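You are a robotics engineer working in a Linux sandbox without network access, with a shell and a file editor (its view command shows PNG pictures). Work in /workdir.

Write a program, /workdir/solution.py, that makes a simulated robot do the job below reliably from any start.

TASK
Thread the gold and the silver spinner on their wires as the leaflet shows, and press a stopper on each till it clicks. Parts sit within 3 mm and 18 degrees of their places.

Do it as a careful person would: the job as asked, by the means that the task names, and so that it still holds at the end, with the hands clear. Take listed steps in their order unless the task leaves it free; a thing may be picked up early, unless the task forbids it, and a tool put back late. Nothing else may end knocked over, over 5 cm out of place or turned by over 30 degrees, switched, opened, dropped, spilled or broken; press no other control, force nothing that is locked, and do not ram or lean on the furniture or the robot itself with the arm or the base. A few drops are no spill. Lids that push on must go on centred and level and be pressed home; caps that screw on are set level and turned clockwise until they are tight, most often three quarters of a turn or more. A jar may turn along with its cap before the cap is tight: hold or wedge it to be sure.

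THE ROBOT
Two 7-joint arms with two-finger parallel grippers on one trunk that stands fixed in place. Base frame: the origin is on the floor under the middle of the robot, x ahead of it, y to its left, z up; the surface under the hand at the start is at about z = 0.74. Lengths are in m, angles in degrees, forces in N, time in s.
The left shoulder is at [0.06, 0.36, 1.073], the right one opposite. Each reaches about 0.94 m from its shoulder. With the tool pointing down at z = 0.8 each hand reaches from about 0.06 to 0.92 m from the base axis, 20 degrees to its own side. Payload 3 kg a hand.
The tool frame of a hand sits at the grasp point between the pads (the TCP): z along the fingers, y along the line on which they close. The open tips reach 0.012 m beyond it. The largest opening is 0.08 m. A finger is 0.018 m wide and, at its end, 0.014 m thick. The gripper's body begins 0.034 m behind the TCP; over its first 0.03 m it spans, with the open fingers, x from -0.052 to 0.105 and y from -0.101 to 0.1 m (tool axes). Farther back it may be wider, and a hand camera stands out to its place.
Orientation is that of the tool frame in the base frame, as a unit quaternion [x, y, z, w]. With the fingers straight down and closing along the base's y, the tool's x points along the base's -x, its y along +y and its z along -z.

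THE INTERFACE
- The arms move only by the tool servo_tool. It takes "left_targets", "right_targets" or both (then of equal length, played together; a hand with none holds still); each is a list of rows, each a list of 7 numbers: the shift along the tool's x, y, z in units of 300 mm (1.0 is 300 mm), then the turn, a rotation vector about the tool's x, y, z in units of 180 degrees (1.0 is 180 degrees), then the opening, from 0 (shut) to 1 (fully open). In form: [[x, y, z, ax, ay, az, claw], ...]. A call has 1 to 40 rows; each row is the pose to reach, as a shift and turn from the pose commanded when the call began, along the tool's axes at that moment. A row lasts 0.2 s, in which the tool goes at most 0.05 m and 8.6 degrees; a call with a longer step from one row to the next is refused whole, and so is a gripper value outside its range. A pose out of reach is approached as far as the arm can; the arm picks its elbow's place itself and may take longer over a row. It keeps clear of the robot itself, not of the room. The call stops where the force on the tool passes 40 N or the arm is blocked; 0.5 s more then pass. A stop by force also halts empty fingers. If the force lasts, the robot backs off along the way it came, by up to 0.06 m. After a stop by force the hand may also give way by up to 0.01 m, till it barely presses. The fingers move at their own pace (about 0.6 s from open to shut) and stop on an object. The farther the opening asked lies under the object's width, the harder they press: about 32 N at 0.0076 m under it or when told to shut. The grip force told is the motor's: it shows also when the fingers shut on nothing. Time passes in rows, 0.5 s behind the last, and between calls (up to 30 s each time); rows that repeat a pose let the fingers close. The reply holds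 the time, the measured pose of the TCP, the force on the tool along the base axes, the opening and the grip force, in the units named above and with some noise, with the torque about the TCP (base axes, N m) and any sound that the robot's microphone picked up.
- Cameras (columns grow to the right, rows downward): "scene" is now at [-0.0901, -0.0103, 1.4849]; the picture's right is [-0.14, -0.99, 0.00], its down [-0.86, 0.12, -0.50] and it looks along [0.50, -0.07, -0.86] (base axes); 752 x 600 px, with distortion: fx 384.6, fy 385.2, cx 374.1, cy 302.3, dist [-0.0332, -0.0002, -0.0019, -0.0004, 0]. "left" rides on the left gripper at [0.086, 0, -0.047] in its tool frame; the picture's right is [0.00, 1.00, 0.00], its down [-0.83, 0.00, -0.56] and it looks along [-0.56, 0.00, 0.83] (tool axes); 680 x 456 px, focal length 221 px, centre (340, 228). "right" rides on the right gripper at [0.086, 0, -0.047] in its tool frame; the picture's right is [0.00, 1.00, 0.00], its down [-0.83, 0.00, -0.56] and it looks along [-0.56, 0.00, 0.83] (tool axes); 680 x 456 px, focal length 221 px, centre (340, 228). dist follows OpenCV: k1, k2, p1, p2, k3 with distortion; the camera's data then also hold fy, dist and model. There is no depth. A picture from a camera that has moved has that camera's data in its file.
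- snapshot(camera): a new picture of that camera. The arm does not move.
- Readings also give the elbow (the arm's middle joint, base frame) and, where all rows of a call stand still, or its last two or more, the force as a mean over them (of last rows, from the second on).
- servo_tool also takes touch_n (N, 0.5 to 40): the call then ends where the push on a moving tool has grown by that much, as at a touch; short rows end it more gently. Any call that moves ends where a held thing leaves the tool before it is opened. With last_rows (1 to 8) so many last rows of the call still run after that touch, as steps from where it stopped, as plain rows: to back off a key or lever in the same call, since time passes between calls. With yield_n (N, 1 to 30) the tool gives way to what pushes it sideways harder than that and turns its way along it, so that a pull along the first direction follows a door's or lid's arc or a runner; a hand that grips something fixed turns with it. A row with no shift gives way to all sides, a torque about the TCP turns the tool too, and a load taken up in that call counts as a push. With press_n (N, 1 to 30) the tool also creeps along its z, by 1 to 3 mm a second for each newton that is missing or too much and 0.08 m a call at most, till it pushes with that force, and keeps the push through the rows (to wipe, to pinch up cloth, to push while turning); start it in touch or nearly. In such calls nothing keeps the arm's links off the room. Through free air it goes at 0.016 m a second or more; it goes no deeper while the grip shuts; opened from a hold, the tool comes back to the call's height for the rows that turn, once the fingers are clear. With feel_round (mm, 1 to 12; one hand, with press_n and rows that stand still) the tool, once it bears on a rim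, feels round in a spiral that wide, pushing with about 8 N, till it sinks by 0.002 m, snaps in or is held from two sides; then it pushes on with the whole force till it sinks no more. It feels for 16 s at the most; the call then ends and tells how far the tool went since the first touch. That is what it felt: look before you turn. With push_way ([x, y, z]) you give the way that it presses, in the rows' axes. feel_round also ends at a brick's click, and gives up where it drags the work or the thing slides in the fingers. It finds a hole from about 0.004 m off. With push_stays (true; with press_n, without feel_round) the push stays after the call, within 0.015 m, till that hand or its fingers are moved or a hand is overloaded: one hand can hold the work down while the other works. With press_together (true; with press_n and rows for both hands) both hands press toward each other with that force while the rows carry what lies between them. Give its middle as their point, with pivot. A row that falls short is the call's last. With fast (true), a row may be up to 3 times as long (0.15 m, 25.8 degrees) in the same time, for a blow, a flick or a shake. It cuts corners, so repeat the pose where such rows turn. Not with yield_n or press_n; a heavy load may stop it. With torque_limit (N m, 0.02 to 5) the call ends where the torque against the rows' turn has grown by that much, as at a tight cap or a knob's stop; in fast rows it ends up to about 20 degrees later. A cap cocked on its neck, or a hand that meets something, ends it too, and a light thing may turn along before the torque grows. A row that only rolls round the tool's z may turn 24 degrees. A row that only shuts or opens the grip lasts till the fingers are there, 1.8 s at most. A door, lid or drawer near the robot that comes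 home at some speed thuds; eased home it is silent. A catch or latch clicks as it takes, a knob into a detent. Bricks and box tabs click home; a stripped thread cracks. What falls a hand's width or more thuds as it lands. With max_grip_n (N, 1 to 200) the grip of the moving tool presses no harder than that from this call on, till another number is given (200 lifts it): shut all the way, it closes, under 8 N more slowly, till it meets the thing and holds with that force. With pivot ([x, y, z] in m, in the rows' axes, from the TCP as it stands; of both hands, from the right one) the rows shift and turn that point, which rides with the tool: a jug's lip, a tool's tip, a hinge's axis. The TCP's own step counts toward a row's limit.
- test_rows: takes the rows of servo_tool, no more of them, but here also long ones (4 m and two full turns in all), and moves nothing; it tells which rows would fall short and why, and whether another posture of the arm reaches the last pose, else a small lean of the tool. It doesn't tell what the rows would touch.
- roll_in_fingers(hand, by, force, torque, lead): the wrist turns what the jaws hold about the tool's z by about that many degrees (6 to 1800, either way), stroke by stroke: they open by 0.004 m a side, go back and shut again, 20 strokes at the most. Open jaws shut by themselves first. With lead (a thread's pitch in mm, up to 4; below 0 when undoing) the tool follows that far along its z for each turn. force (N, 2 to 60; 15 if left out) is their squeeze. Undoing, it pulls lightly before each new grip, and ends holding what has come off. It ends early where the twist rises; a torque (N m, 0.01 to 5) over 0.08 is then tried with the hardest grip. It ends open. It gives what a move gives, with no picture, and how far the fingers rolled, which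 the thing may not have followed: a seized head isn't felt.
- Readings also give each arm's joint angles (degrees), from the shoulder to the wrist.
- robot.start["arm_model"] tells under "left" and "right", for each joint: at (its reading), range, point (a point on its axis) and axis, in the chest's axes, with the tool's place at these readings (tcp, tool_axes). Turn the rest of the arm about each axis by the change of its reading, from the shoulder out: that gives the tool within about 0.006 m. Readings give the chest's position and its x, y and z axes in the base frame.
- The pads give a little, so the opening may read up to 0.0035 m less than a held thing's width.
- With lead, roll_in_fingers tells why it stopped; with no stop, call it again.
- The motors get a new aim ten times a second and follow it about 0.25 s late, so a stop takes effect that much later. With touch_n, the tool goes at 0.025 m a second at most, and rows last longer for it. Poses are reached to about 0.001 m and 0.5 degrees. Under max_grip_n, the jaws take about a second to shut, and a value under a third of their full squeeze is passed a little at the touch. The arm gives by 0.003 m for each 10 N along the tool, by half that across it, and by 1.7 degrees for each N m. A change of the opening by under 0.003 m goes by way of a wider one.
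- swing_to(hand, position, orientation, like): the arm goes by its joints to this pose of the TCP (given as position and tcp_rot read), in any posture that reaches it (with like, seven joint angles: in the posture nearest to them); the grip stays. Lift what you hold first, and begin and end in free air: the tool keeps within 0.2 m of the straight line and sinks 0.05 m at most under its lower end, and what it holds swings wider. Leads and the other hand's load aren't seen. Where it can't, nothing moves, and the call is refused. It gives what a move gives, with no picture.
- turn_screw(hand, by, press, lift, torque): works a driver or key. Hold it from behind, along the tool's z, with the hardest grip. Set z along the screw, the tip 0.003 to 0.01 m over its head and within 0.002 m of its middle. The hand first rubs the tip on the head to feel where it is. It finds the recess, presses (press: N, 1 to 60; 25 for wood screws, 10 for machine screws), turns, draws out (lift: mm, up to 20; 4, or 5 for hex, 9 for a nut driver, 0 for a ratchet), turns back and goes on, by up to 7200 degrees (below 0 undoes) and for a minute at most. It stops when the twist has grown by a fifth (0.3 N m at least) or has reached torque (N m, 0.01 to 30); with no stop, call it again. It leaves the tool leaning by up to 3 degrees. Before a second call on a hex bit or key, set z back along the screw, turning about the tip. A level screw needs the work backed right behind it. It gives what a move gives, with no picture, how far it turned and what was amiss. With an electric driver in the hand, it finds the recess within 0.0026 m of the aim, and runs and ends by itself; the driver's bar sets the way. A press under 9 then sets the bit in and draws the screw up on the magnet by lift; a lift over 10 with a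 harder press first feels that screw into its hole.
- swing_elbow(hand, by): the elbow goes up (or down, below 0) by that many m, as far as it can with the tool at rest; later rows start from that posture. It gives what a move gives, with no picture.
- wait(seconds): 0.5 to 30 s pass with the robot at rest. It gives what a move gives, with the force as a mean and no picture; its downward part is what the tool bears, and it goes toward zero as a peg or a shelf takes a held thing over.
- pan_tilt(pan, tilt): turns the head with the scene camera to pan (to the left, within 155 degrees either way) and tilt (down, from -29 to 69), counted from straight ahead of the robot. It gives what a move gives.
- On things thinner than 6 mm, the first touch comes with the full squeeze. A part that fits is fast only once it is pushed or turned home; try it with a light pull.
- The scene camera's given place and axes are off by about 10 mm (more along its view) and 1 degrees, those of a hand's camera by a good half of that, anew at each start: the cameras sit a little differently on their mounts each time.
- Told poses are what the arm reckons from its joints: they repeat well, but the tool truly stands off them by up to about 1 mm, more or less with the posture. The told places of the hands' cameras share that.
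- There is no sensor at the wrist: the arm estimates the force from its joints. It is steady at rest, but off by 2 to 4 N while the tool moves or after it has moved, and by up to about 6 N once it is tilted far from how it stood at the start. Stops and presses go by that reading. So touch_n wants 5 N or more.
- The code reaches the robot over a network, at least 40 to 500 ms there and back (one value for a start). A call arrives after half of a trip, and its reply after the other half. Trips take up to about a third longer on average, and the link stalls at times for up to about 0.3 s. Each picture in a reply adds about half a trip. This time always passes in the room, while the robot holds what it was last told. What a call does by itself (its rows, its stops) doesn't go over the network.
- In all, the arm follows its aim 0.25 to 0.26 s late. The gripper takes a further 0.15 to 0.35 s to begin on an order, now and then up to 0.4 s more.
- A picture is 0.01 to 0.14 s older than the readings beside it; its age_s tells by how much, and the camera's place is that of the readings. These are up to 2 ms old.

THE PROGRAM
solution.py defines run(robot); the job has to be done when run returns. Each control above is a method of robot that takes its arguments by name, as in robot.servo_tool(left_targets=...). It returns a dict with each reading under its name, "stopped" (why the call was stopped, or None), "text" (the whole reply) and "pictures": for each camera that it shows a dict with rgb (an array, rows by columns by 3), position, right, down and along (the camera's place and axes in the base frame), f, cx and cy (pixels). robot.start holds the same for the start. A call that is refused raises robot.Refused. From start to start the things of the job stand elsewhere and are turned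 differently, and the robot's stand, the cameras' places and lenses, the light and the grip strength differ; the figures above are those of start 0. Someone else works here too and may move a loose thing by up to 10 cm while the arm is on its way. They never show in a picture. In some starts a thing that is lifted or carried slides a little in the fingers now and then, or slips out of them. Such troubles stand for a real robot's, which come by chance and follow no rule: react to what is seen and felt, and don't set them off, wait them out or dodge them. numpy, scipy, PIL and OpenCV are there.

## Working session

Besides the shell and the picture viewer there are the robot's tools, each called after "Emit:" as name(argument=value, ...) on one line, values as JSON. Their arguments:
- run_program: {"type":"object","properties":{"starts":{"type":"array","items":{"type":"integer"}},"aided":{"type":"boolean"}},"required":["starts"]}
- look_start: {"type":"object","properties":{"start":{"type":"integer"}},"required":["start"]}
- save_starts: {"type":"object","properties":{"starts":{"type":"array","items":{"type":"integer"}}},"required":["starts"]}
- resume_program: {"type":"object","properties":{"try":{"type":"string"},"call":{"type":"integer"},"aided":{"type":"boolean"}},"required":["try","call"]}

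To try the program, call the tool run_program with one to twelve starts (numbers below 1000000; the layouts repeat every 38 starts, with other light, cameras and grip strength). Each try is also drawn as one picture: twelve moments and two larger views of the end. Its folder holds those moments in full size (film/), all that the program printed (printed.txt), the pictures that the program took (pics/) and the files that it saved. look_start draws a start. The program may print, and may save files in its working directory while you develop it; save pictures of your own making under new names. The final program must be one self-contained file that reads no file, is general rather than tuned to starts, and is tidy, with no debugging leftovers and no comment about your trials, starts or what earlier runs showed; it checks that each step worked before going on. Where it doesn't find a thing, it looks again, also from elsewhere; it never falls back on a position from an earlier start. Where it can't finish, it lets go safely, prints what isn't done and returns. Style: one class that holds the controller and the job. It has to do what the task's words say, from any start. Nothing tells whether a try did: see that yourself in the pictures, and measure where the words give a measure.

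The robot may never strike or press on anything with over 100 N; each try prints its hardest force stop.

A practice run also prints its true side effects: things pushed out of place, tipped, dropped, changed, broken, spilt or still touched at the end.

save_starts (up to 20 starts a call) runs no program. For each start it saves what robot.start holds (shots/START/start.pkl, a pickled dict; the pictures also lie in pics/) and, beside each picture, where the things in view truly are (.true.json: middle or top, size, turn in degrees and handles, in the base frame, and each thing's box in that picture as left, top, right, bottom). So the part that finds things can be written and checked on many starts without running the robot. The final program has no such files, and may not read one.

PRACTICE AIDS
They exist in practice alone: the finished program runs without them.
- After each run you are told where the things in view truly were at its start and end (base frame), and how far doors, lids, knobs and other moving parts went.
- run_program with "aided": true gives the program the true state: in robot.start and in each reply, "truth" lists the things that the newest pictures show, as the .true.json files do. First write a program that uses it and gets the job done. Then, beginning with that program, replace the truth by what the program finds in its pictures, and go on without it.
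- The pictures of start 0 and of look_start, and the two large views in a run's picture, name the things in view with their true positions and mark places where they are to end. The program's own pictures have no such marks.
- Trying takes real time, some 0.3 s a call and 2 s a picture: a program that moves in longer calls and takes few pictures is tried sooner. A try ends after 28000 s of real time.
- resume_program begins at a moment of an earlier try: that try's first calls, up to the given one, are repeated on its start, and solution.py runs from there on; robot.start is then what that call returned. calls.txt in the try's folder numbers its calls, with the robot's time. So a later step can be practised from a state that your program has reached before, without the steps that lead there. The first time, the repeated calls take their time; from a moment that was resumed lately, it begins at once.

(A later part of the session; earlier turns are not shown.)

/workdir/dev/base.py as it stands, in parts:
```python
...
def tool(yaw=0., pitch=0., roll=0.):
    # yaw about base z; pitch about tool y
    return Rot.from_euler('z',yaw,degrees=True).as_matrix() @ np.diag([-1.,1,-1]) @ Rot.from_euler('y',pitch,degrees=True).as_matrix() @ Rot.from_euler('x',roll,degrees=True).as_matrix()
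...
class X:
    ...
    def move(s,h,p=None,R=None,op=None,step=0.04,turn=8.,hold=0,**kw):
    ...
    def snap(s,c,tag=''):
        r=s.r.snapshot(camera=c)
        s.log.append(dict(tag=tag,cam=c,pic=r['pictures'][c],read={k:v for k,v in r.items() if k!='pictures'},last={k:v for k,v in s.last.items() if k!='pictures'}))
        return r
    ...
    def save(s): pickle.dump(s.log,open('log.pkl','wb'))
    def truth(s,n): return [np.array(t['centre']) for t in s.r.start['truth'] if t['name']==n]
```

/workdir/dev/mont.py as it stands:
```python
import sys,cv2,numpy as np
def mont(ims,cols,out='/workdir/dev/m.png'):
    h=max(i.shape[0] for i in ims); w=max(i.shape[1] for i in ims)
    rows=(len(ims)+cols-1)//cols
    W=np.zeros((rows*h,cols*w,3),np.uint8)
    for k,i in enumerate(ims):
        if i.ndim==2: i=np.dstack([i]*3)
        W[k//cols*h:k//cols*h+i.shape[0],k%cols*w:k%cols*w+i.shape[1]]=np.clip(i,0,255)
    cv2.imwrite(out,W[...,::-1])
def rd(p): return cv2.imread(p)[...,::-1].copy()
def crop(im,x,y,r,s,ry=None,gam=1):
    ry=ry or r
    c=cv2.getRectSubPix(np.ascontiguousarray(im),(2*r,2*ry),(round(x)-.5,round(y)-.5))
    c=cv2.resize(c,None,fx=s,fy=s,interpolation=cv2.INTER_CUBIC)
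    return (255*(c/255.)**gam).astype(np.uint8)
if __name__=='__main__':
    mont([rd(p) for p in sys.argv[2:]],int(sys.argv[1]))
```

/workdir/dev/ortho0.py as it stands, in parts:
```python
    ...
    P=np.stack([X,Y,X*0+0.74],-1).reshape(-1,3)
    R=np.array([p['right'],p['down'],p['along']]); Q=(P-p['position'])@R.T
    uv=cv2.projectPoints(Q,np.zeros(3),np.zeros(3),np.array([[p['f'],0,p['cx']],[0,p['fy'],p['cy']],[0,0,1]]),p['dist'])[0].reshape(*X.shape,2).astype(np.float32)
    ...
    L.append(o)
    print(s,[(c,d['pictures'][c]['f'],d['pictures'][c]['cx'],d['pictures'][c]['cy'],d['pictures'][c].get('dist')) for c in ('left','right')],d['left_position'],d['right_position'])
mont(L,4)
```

View /workdir/dev/m.png

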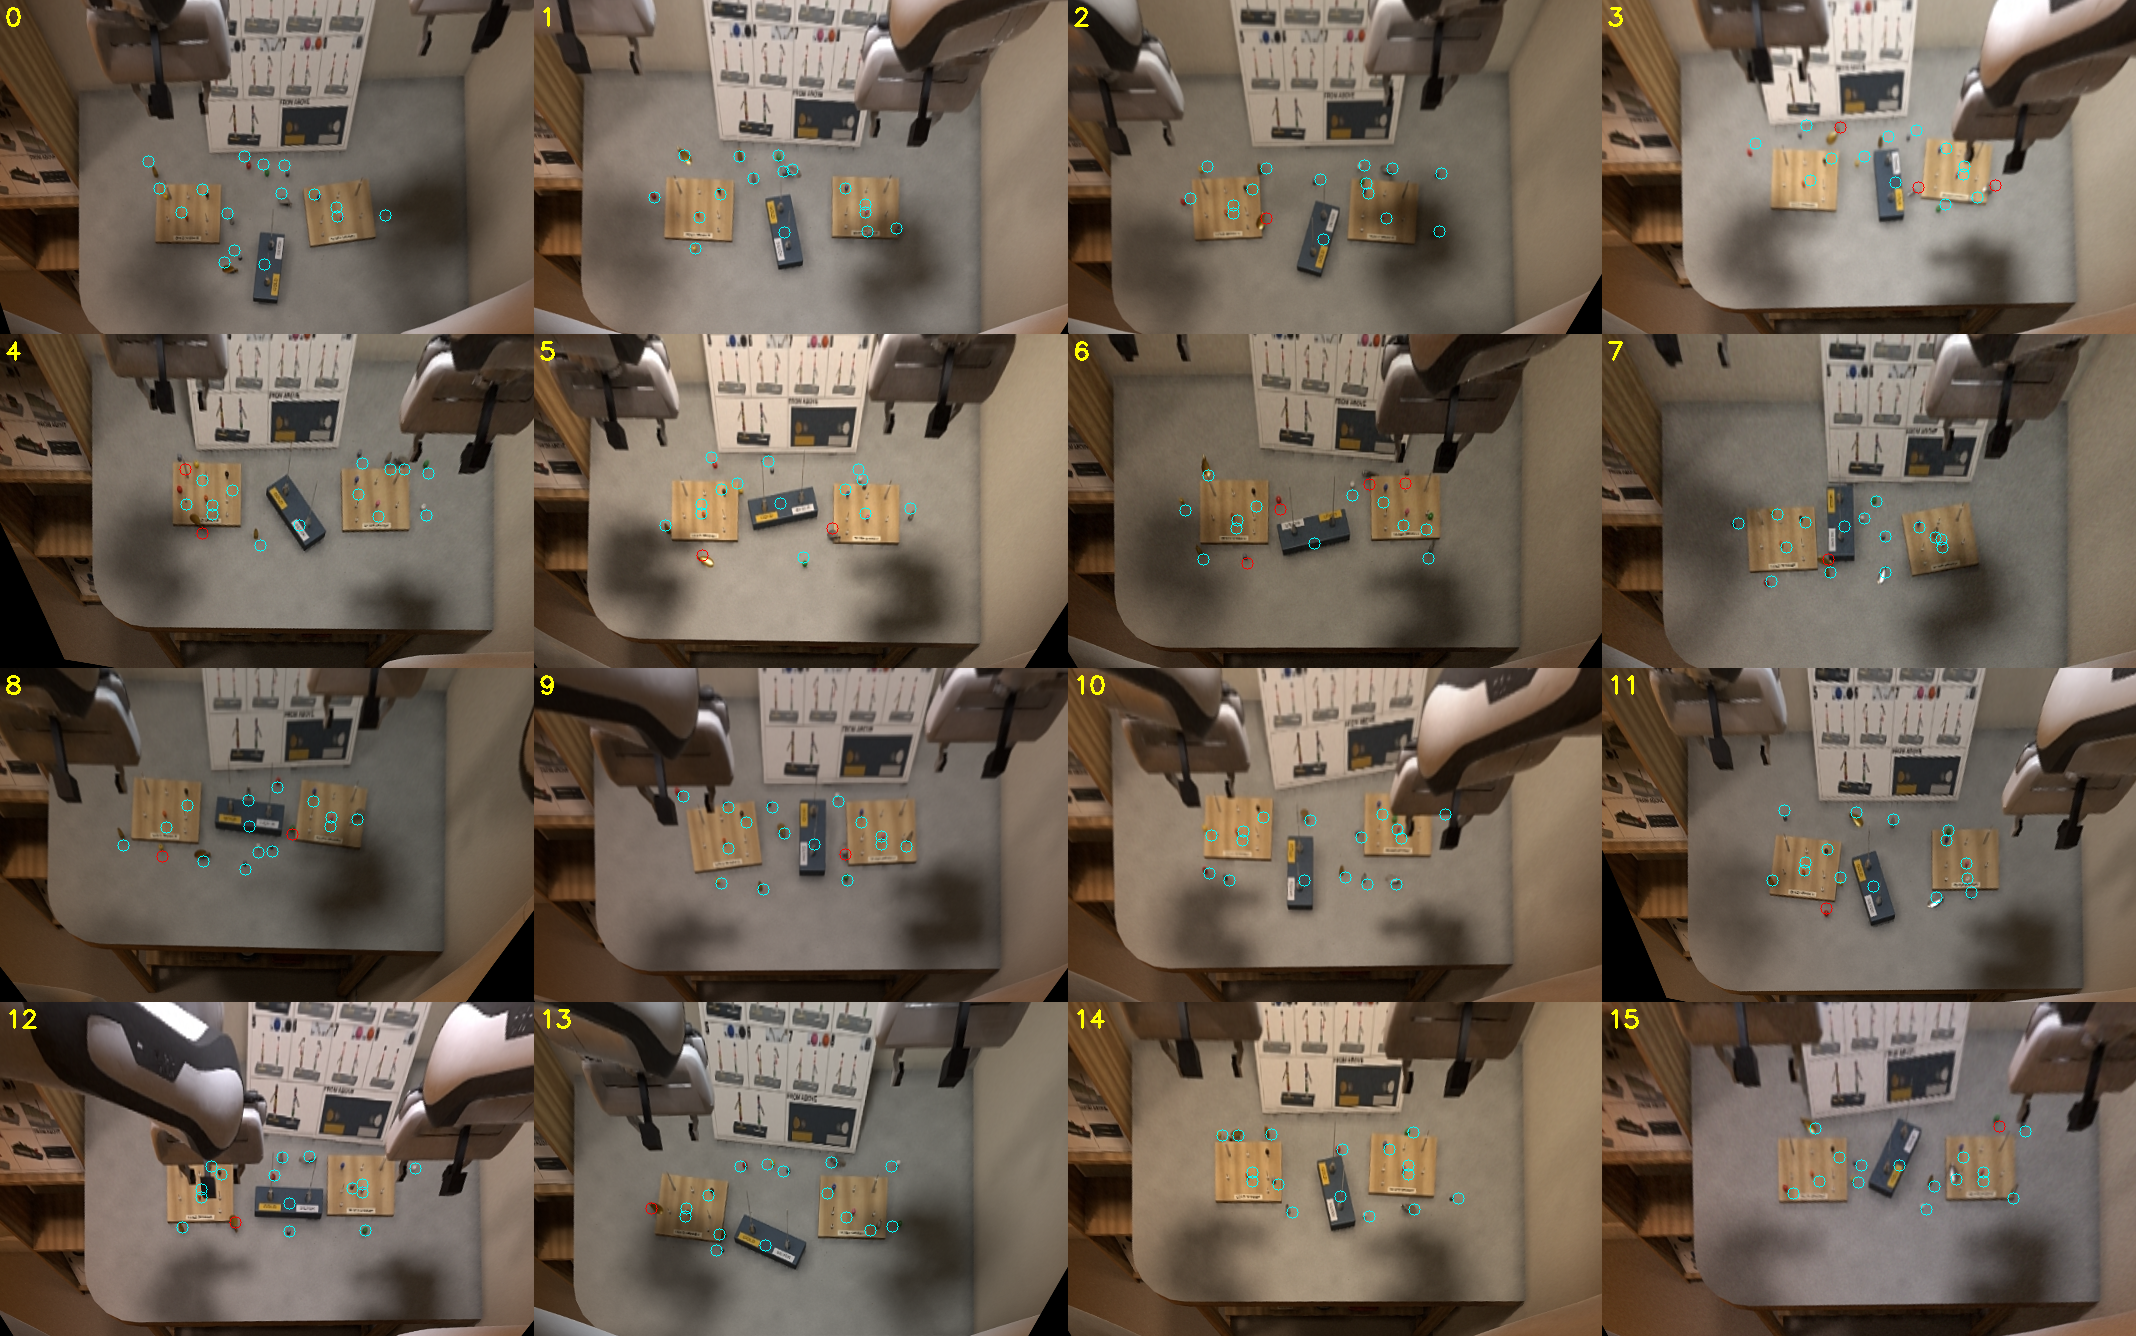

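```bash
cd /workdir; cat dev/base.py - > solution.py <<'E'
def run(robot):
    x=X(robot)
    try:
        C=np.array([0.6,-0.1,1.0])
        x.move('left',[0.6,0.2,1.0],tool(-90,-70))
        x.move('right',C,tool(0,0)); x.snap('left','side')
        x.move('right',C,tool(90,0)); x.snap('left','back')
        x.move('right',C,tool(45,0)); x.snap('left','diag')
        x.move('left',[0.6,0.05,1.0],tool(-90,-90))
        x.move('right',C,tool(90,0)); x.snap('left','back')
        x.move('right',C,tool(0,0)); x.snap('left','side')
        x.move('right',C+[0,0,-0.07],tool(90,-60)); x.snap('left','below')
        x.move('left',[0.6,-0.06,1.0],tool(-90,-90)); x.snap('left','near')
        x.move('right',C+[0,0,-0.07],tool(70,-80),op=0.06); x.snap('left','near')
        x.move('right',C+[0,0,-0.07],tool(90,-90),op=0.02); x.snap('left','near')
        x.move('left',[0.6,-0.09,1.0],tool(-90,-90)); x.snap('left','near'); x.snap('right','near')
        x.move('left',[0.63,-0.09,1.0],tool(-90,-90)); x.snap('left','near'); x.snap('right','near')
        x.move('left',[0.6,0.2,1.0],tool(-90,-70))
        x.move('right',C,tool(60,0))
        for d in ([0,0,0],[0,0,0],[.3,0,0],[.6,0,0],[.9,0,0],[1.2,0,0],[1.2,.3,0],[1.2,.6,0],[1.2,.9,0],[1.2,.6,0],[1.2,.3,0],[0,0,0],[0,0,-5],[0,0,-10],[0,0,-15]):
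            x.move('right',C+np.array(d)*1e-3)
        print(robot.test_rows(right_targets=[[-1,0,0,0,0,0,1],[-2.5,0,0,0,0,0,1]]))
        print(robot.test_rows(right_targets=[[0,0,0,0,0,0.5,1]]))
        print(robot.test_rows(right_targets=[[0,0,0,0,0.5,0,1],[0,0,0,0,0.8,0,1]]))
    finally:
        x.save()
E
sed -i 's/print(robot.test_rows(\(.*\)))$/print({k:v for k,v in robot.test_rows(\1).items() if k!="truth"})/' solution.py
```

```text
(no output)
```

Emit:
run_program(starts=[5])

```text
start 5: the program ran to its end; ended at 51 s after 46 calls; force stops 0; side effects: none; picture: runs/005_start5/film.png
truly, at the start (base frame, m): spinner jig middle [0.741, 0.011, 0.811], turned -77.0 degrees; red bead middle [0.88, 0.219, 0.747], turned -179.0 degrees; brass spinner body middle [0.675, 0.357, 0.753], turned 74.0 degrees; yellow bead middle [0.802, 0.139, 0.746], turned 86.0 degrees; black bead middle [0.783, 0.187, 0.76], turned 90.0 degrees; gold spinner blade middle [0.586, 0.244, 0.745], turned -124.0 degrees; orange bead middle [0.713, 0.247, 0.76], turned 90.0 degrees; green bead middle [0.58, -0.057, 0.747], turned 40.0 degrees; nickel spinner body middle [0.728, -0.378, 0.753], turned 65.0 degrees; white bead middle [0.845, -0.223, 0.746], turned -77.0 degrees; blue bead middle [0.783, -0.183, 0.76], turned -90.0 degrees; silver spinner blade middle [0.666, -0.144, 0.75], turned 55.0 degrees; pink bead middle [0.713, -0.243, 0.76], turned -90.0 degrees; wire stopper middle [0.868, 0.045, 0.746], turned -137.0 degrees; wire stopper middle [0.813, -0.235, 0.755], turned -115.0 degrees; gold spinner board middle [0.738, 0.247, 0.769], turned -90.0 degrees
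truly, at the end (base frame, m): spinner jig middle [0.741, 0.011, 0.811], turned -77.0 degrees; red bead middle [0.88, 0.219, 0.747], turned -179.0 degrees; brass spinner body middle [0.675, 0.357, 0.753], turned 74.0 degrees; gold spinner blade middle [0.586, 0.244, 0.745], turned -124.0 degrees; green bead middle [0.58, -0.057, 0.747], turned 40.0 degrees; nickel spinner body middle [0.728, -0.378, 0.753], turned 65.0 degrees; white bead middle [0.845, -0.223, 0.746], turned -77.0 degrees; blue bead middle [0.783, -0.183, 0.76], turned -90.0 degrees; silver spinner blade middle [0.666, -0.144, 0.75], turned 55.0 degrees; pink bead middle [0.713, -0.243, 0.76], turned -90.0 degrees; wire stopper middle [0.868, 0.045, 0.746], turned -137.0 degrees; wire stopper middle [0.813, -0.235, 0.755], turned -115.0 degrees; gold spinner board middle [0.738, 0.247, 0.769], turned -90.0 degrees; silver spinner board middle [0.738, -0.243, 0.769], turned -90.0 degrees
 [-0.2  0.2  0.1] deg [-0.14 -0.21  0.1 ] w 0.0202 0.0 F [1.2, -0.7, -0.1] None [] t 39.9 0.4
right move [ 0.6006 -0.1     1.    ] err mm [-0.5  0.2  0.1] deg [-0.14 -0.21  0.1 ] w 0.0202 0.0 F [1.0, -0.6, -0.9] None [] t 40.8 0.5
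right move [ 0.6009 -0.1     1.    ] err mm [0.1 0.2 0.1] deg [-0.14 -0.21  0.1 ] w 0.0202 0.1 F [2.8, 0.7, 1.4] None [] t 41.6 0.5
right move [ 0.6012 -0.1     1.    ] err mm [-0.3  0.2  0.2] deg [-0.14 -0.21  0.1 ] w 0.0202 0.1 F [2.0, 1.1, 1.5] None [] t 42.5 0.7
right move [ 0.6012 -0.0997  1.    ] err mm [-0.3 -0.1  0.2] deg [-0.14 -0.21  0.1 ] w 0.0202 0.1 F [1.8, 1.0, 2.0] None [] t 43.3 0.4
right move [ 0.6012 -0.0994  1.    ] err mm [-0.3 -0.4  0.2] deg [-0.14 -0.21  0.1 ] w 0.0202 0.1 F [2.1, 0.9, 1.4] None [] t 44.2 0.4
right move [ 0.6012 -0.0991  1.    ] err mm [-0.2 -0.7  0.2] deg [-0.14 -0.21  0.1 ] w 0.0202 0.1 F [2.1, 0.8, 1.4] None [] t 45.0 0.4
right move [ 0.6012 -0.0994  1.    ] err mm [-0.2 -0.4  0.2] deg [-0.14 -0.21  0.1 ] w 0.0202 0.0 F [2.4, 1.0, 1.2] None [] t 45.9 0.5
right move [ 0.6012 -0.0997  1.    ] err mm [-0.2 -0.1  0.2] deg [-0.14 -0.21  0.1 ] w 0.0202 0.1 F [2.3, 1.0, 1.2] None [] t 46.8 0.5
right move [ 0.6 -0.1  1. ] err mm [-0.2  0.4  0. ] deg [-0.14 -0.21  0.1 ] w 0.0202 0.0 F [2.0, 1.8, 0.3] None [] t 47.6 0.9
right move [ 0.6   -0.1    0.995] err mm [ 0.  -0.5  0.1] deg [-0.14 -0.21  0.1 ] w 0.0202 0.1 F [0.6, -0.5, 0.9] None [] t 48.5 0.5
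right move [ 0.6  -0.1   0.99] err mm [ 0.  -0.7  0.4] deg [-0.14 -0.21  0.1 ] w 0.0202 0.1 F [1.1, 0.4, 0.9] None [] t 49.3 0.6
right move [ 0.6   -0.1    0.985] err mm [ 0.2 -0.5  0.1] deg [-0.14 -0.21  0.1 ] w 0.0202 0.1 F [0.7, -1.6, 0.4] None [] t 50.2 0.5
{'stopped': None, 'text': 'right hand would fall short: row 1, 2 (row 1: the arm is stretched; short by 0.072 m and 0.0 degrees; no clear posture reaches the last pose from here)', 'right hand would fall short': 'row 1, 2 (row 1: the arm is stretched; short by 0.072 m and 0.0 degrees; no clear posture reaches the last pose from here)', 'pictures': {}}
{'stopped': None, 'text': 'every row is in reach', 'every row is in reach': '', 'pictures': {}}
{'stopped': None, 'text': 'right hand would fall short: row 1, 2 (row 1: the arm is stretched; short by 0.001 m and 22.0 degrees; another posture of the arm reaches the last pose)', 'right hand would fall short': 'row 1, 2 (row 1: the arm is stretched; short by 0.001 m and 22.0 degrees; another posture of the arm reaches the last pose)', 'pictures': {}}
```

```bash
cd /workdir; head -18 runs/005_start5/printed.txt | cut -c1-150; python3 dev/mont.py 3 $(ls runs/005_start5/pics/*.png | grep -v 000_)
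```

```text
left move [0.6 0.2 1. ] err mm [-0.3  0.6 -0.3] deg [ 0.05 -0.03  0.07] w 0.0799 0.1 F [-0.8, -1.6, 1.5] None [] t 3.5 2.2
right move [ 0.6 -0.1  1. ] err mm [ 0.3 -1.   0.4] deg [-0.23  0.   -0.11] w 0.0799 0.1 F [1.8, -0.1, 0.4] None [] t 5.7 1.1
right move [ 0.6 -0.1  1. ] err mm [-0.5 -0.3 -0.3] deg [-0.24 -0.08 -0.  ] w 0.0799 0.1 F [2.0, 0.6, -1.1] None [] t 9.7 1.9
right move [ 0.6 -0.1  1. ] err mm [-0.4 -0.4 -0.2] deg [-0.04  0.11  0.33] w 0.0799 0.0 F [0.8, 0.1, 0.9] None [] t 11.8 1.2
left move [0.6  0.05 1.  ] err mm [-0.4  0.   0.1] deg [-0.11 -0.11 -0.23] w 0.0799 0.1 F [-2.2, -2.4, -0.6] None [] t 13.5 0.7
right move [ 0.6 -0.1  1. ] err mm [-0.5 -0.8 -0.1] deg [-0.16  0.   -0.16] w 0.0799 0.1 F [0.2, 0.3, 0.2] None [] t 15.3 0.9
right move [ 0.6 -0.1  1. ] err mm [-0.5 -0.5 -0.5] deg [-0.11  0.    0.  ] w 0.0799 0.1 F [1.8, -2.1, 1.1] None [] t 18.6 2.0
right move [ 0.6  -0.1   0.93] err mm [-0.4  0.7 -1.4] deg [-0.02  0.09  0.29] w 0.0799 0.1 F [0.4, -2.2, 3.5] None [] t 23.1 2.3
left move [ 0.6  -0.06  1.  ] err mm [-0.3  0.4 -0.1] deg [ 0.   -0.11 -0.11] w 0.0799 0.3 F [-0.3, -2.2, -0.2] None [] t 24.6 0.9
right move [ 0.6  -0.1   0.93] err mm [-0.1  0.1 -0.4] deg [0.11 0.15 0.08] w 0.0601 0.1 F [0.6, -0.3, 3.6] None [] t 26.5 1.0
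right move [ 0.6  -0.1   0.93] err mm [-0.3  0.3 -0.4] deg [ 0.23 -0.    0.  ] w 0.0202 0.0 F [0.6, -0.9, 4.1] None [] t 28.0 0.9
left move [ 0.6  -0.09  1.  ] err mm [-0.7 -0.2  0.2] deg [-0.11 -0.11 -0.23] w 0.0799 0.1 F [-1.9, -1.7, 0.3] None [] t 29.2 0.5
left move [ 0.63 -0.09  1.  ] err mm [-1.3 -0.2 -0.3] deg [ 0.23 -0.    0.  ] w 0.0799 0.0 F [-1.4, -2.5, 0.4] None [] t 30.5 0.4
left move [0.6 0.2 1. ] err mm [-0.1  0.3 -0.3] deg [-0.13 -0.08  0.09] w 0.0799 0.0 F [-0.3, -1.1, 0.0] None [] t 33.6 1.3
right move [ 0.6 -0.1  1. ] err mm [-0.2 -0.4 -1.1] deg [-0.1  -0.06  0.25] w 0.0202 0.1 F [2.2, -1.3, 0.4] None [] t 36.6 1.5
right move [ 0.6 -0.1  1. ] err mm [0.1 0.2 0.2] deg [-0.14 -0.21  0.1 ] w 0.0202 0.0 F [0.7, -0.3, -0.7] None [] t 38.2 1.3
right move [ 0.6 -0.1  1. ] err mm [0.1 0.2 0. ] deg [-0.14 -0.21  0.1 ] w 0.0202 0.0 F [0.9, -0.6, -0.5] None [] t 39.1 0.4
right move [ 0.6003 -0.1     1.    ] err mm [-0.2  0.2  0.1] deg [-0.14 -0.21  0.1 ] w 0.0202 0.0 F [1.2, -0.7, -0.1] None [] t 39.9 0.4
```

View /workdir/dev/m.png

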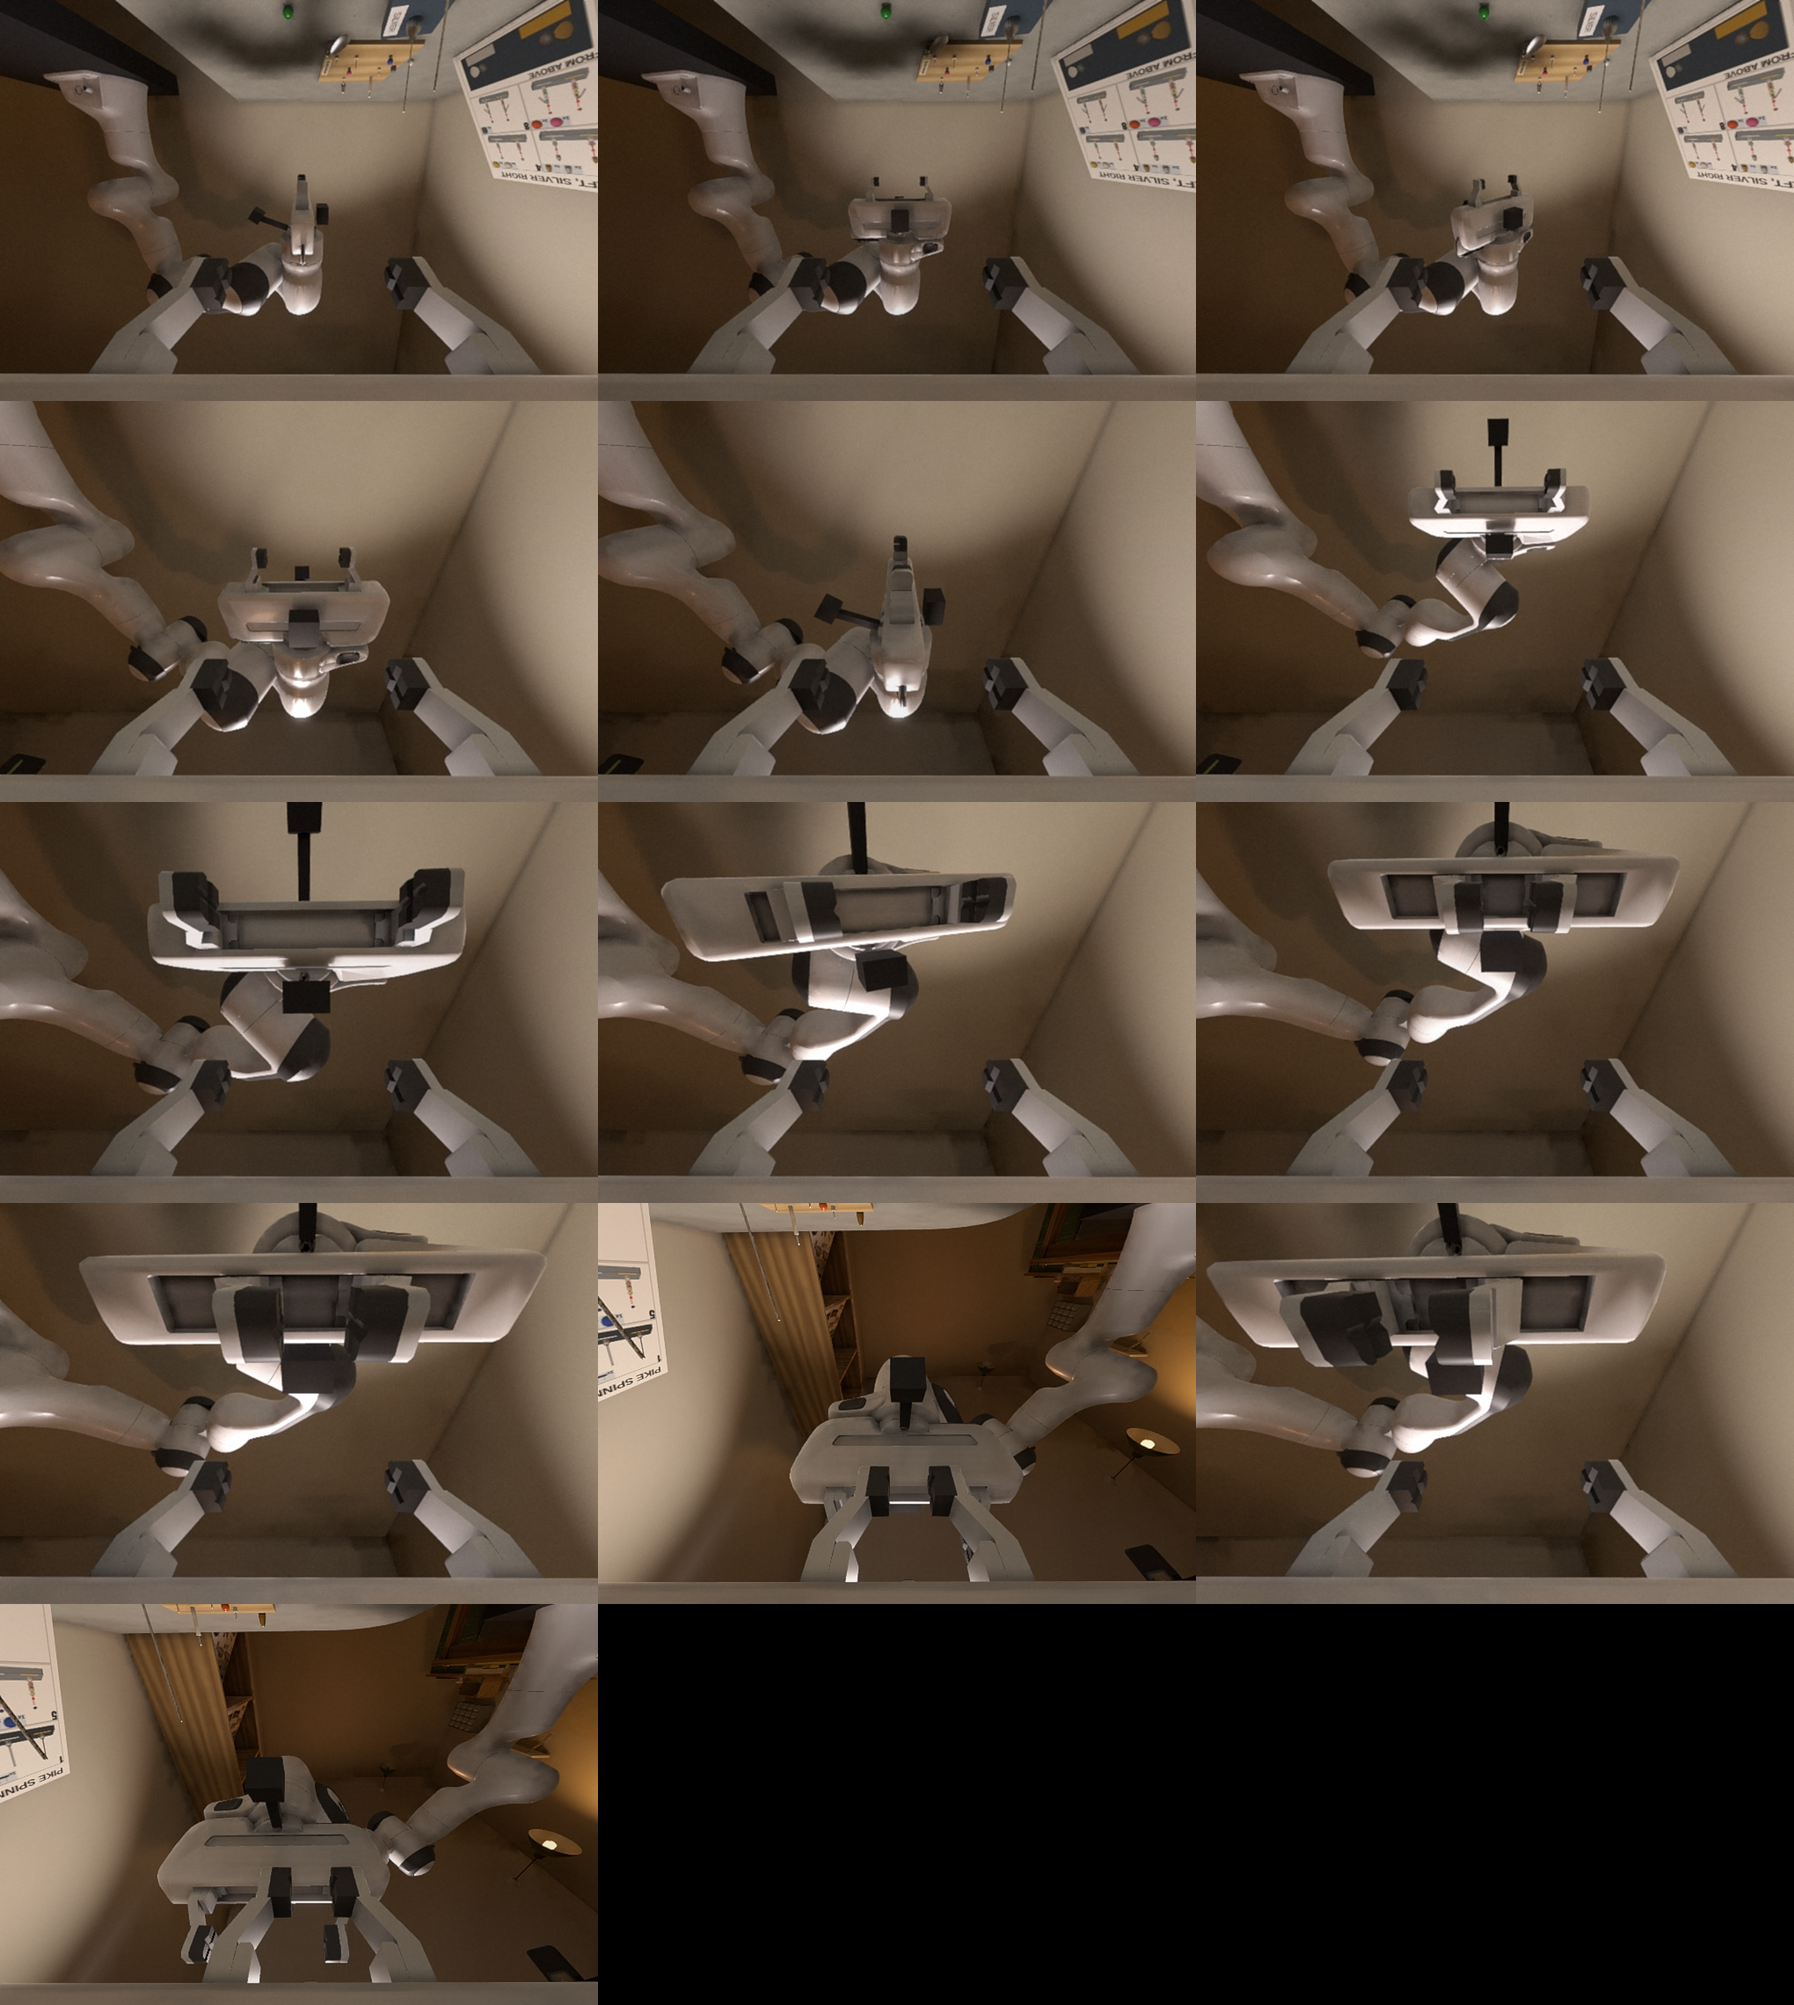

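```bash
cd /workdir; cat > dev/grid.py <<'E'
import sys; sys.path.insert(0,'dev')
from mont import *; import pickle
from scipy.spatial.transform import Rotation as Rot
L=pickle.load(open('runs/005_start5/log.pkl','rb'))
out=[]
for k,ax in ((4,0),(3,1)):
    e=L[k]; p=e['pic']; R=Rot.from_quat(e['last']['right_tcp_rot']).as_matrix(); t=np.array(e['last']['right_position'])
    res=0.0004
    Z,A=np.meshgrid(np.arange(-0.3,0.03,res),np.arange(-0.15,0.15,res),indexing='ij')
    P=np.zeros(Z.shape+(3,)); P[...,2]=Z; P[...,ax]=A
    Q=(P@R.T+t-p['position'])@np.array([p['right'],p['down'],p['along']]).T
    o=cv2.remap(p['rgb'],(Q[...,0]/Q[...,2]*p['f']+339.5).astype('f4'),(Q[...,1]/Q[...,2]*p['f']+227.5).astype('f4'),cv2.INTER_CUBIC)
    o=(255*(o/255)**0.6).astype('u1')
    for z in range(-300,30,20): cv2.line(o,(0,int((z+300)/.4)),(2000,int((z+300)/.4)),(0,160,0)); cv2.putText(o,str(z),(0,int((z+300)/.4)),0,.4,(255,255,0))
    for a in range(-140,150,20): cv2.line(o,(int((a+150)/.4),0),(int((a+150)/.4),2000),(0,160,0)); cv2.putText(o,str(a),(int((a+150)/.4),815),0,.4,(255,255,0))
    out.append(o); print((p['position']-t)@R)
mont(out,2)
E
python3 dev/grid.py
```

```text
[-0.0004      0.19582941  0.08549183]
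[-0.19629774 -0.00119716  0.08549774]
```

View /workdir/dev/m.png

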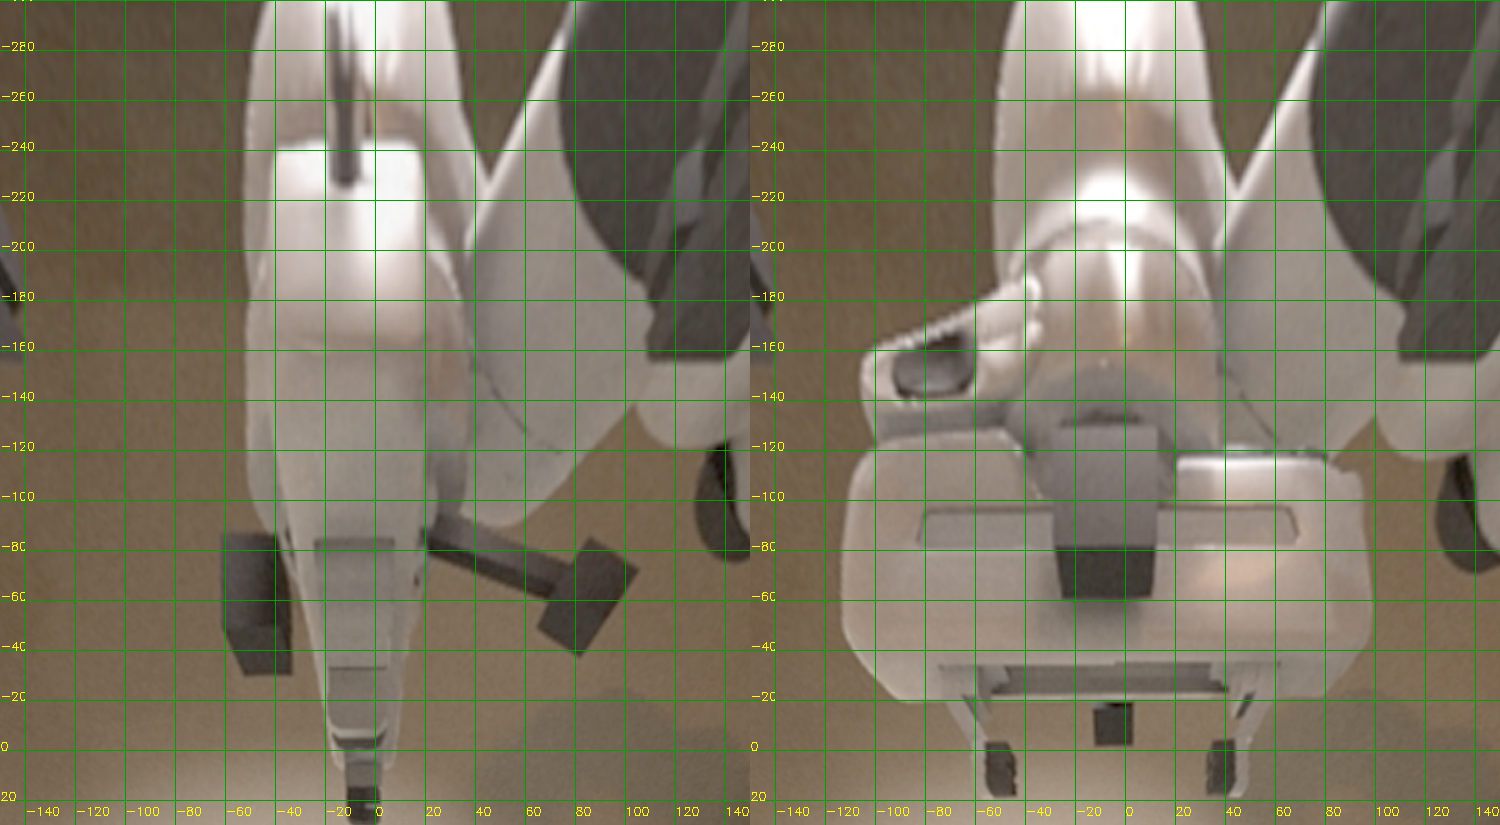

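```bash
cd /workdir; cat dev/base.py - > solution.py <<'E'
def run(robot):
    x=X(robot)
    J=x.truth('spinner jig')[0]
    try:
        x.move('left',[0.45,0.40,1.05],tool(0,0))
        for h,s in (('right',-1),('left',1)):
            for px,py,pz,yaw,pitch in [(0.55,0.42,0.98,0,20),(0.68,0.40,0.96,20,10),(0.66,0.30,0.95,90,25),(0.66,0.12,0.96,60,-10),(0.64,0.10,0.96,0,15),(0.55,0.12,0.96,-50,0),(0.52,0.15,0.98,0,25)]:
                x.move(h,[px,s*py-0.04,pz],tool(-s*yaw,pitch),turn=8.4); x.snap(h,'survey')
            for yaw,pitch,dz in [(-40,0,0.915),(20,20,0.91),(70,-15,0.92),(120,10,0.91)]:
                x.move(h,[J[0],J[1],dz],tool(-s*yaw,pitch),turn=8.4); x.snap(h,'jig')
            x.move(h,[0.5,s*0.4,1.0],tool(0,0),op=0.05); x.snap(h,'fing')
            x.move(h,op=0.02); x.snap(h,'fing')
    finally:
        x.save()
E
```

```text
(no output)
```

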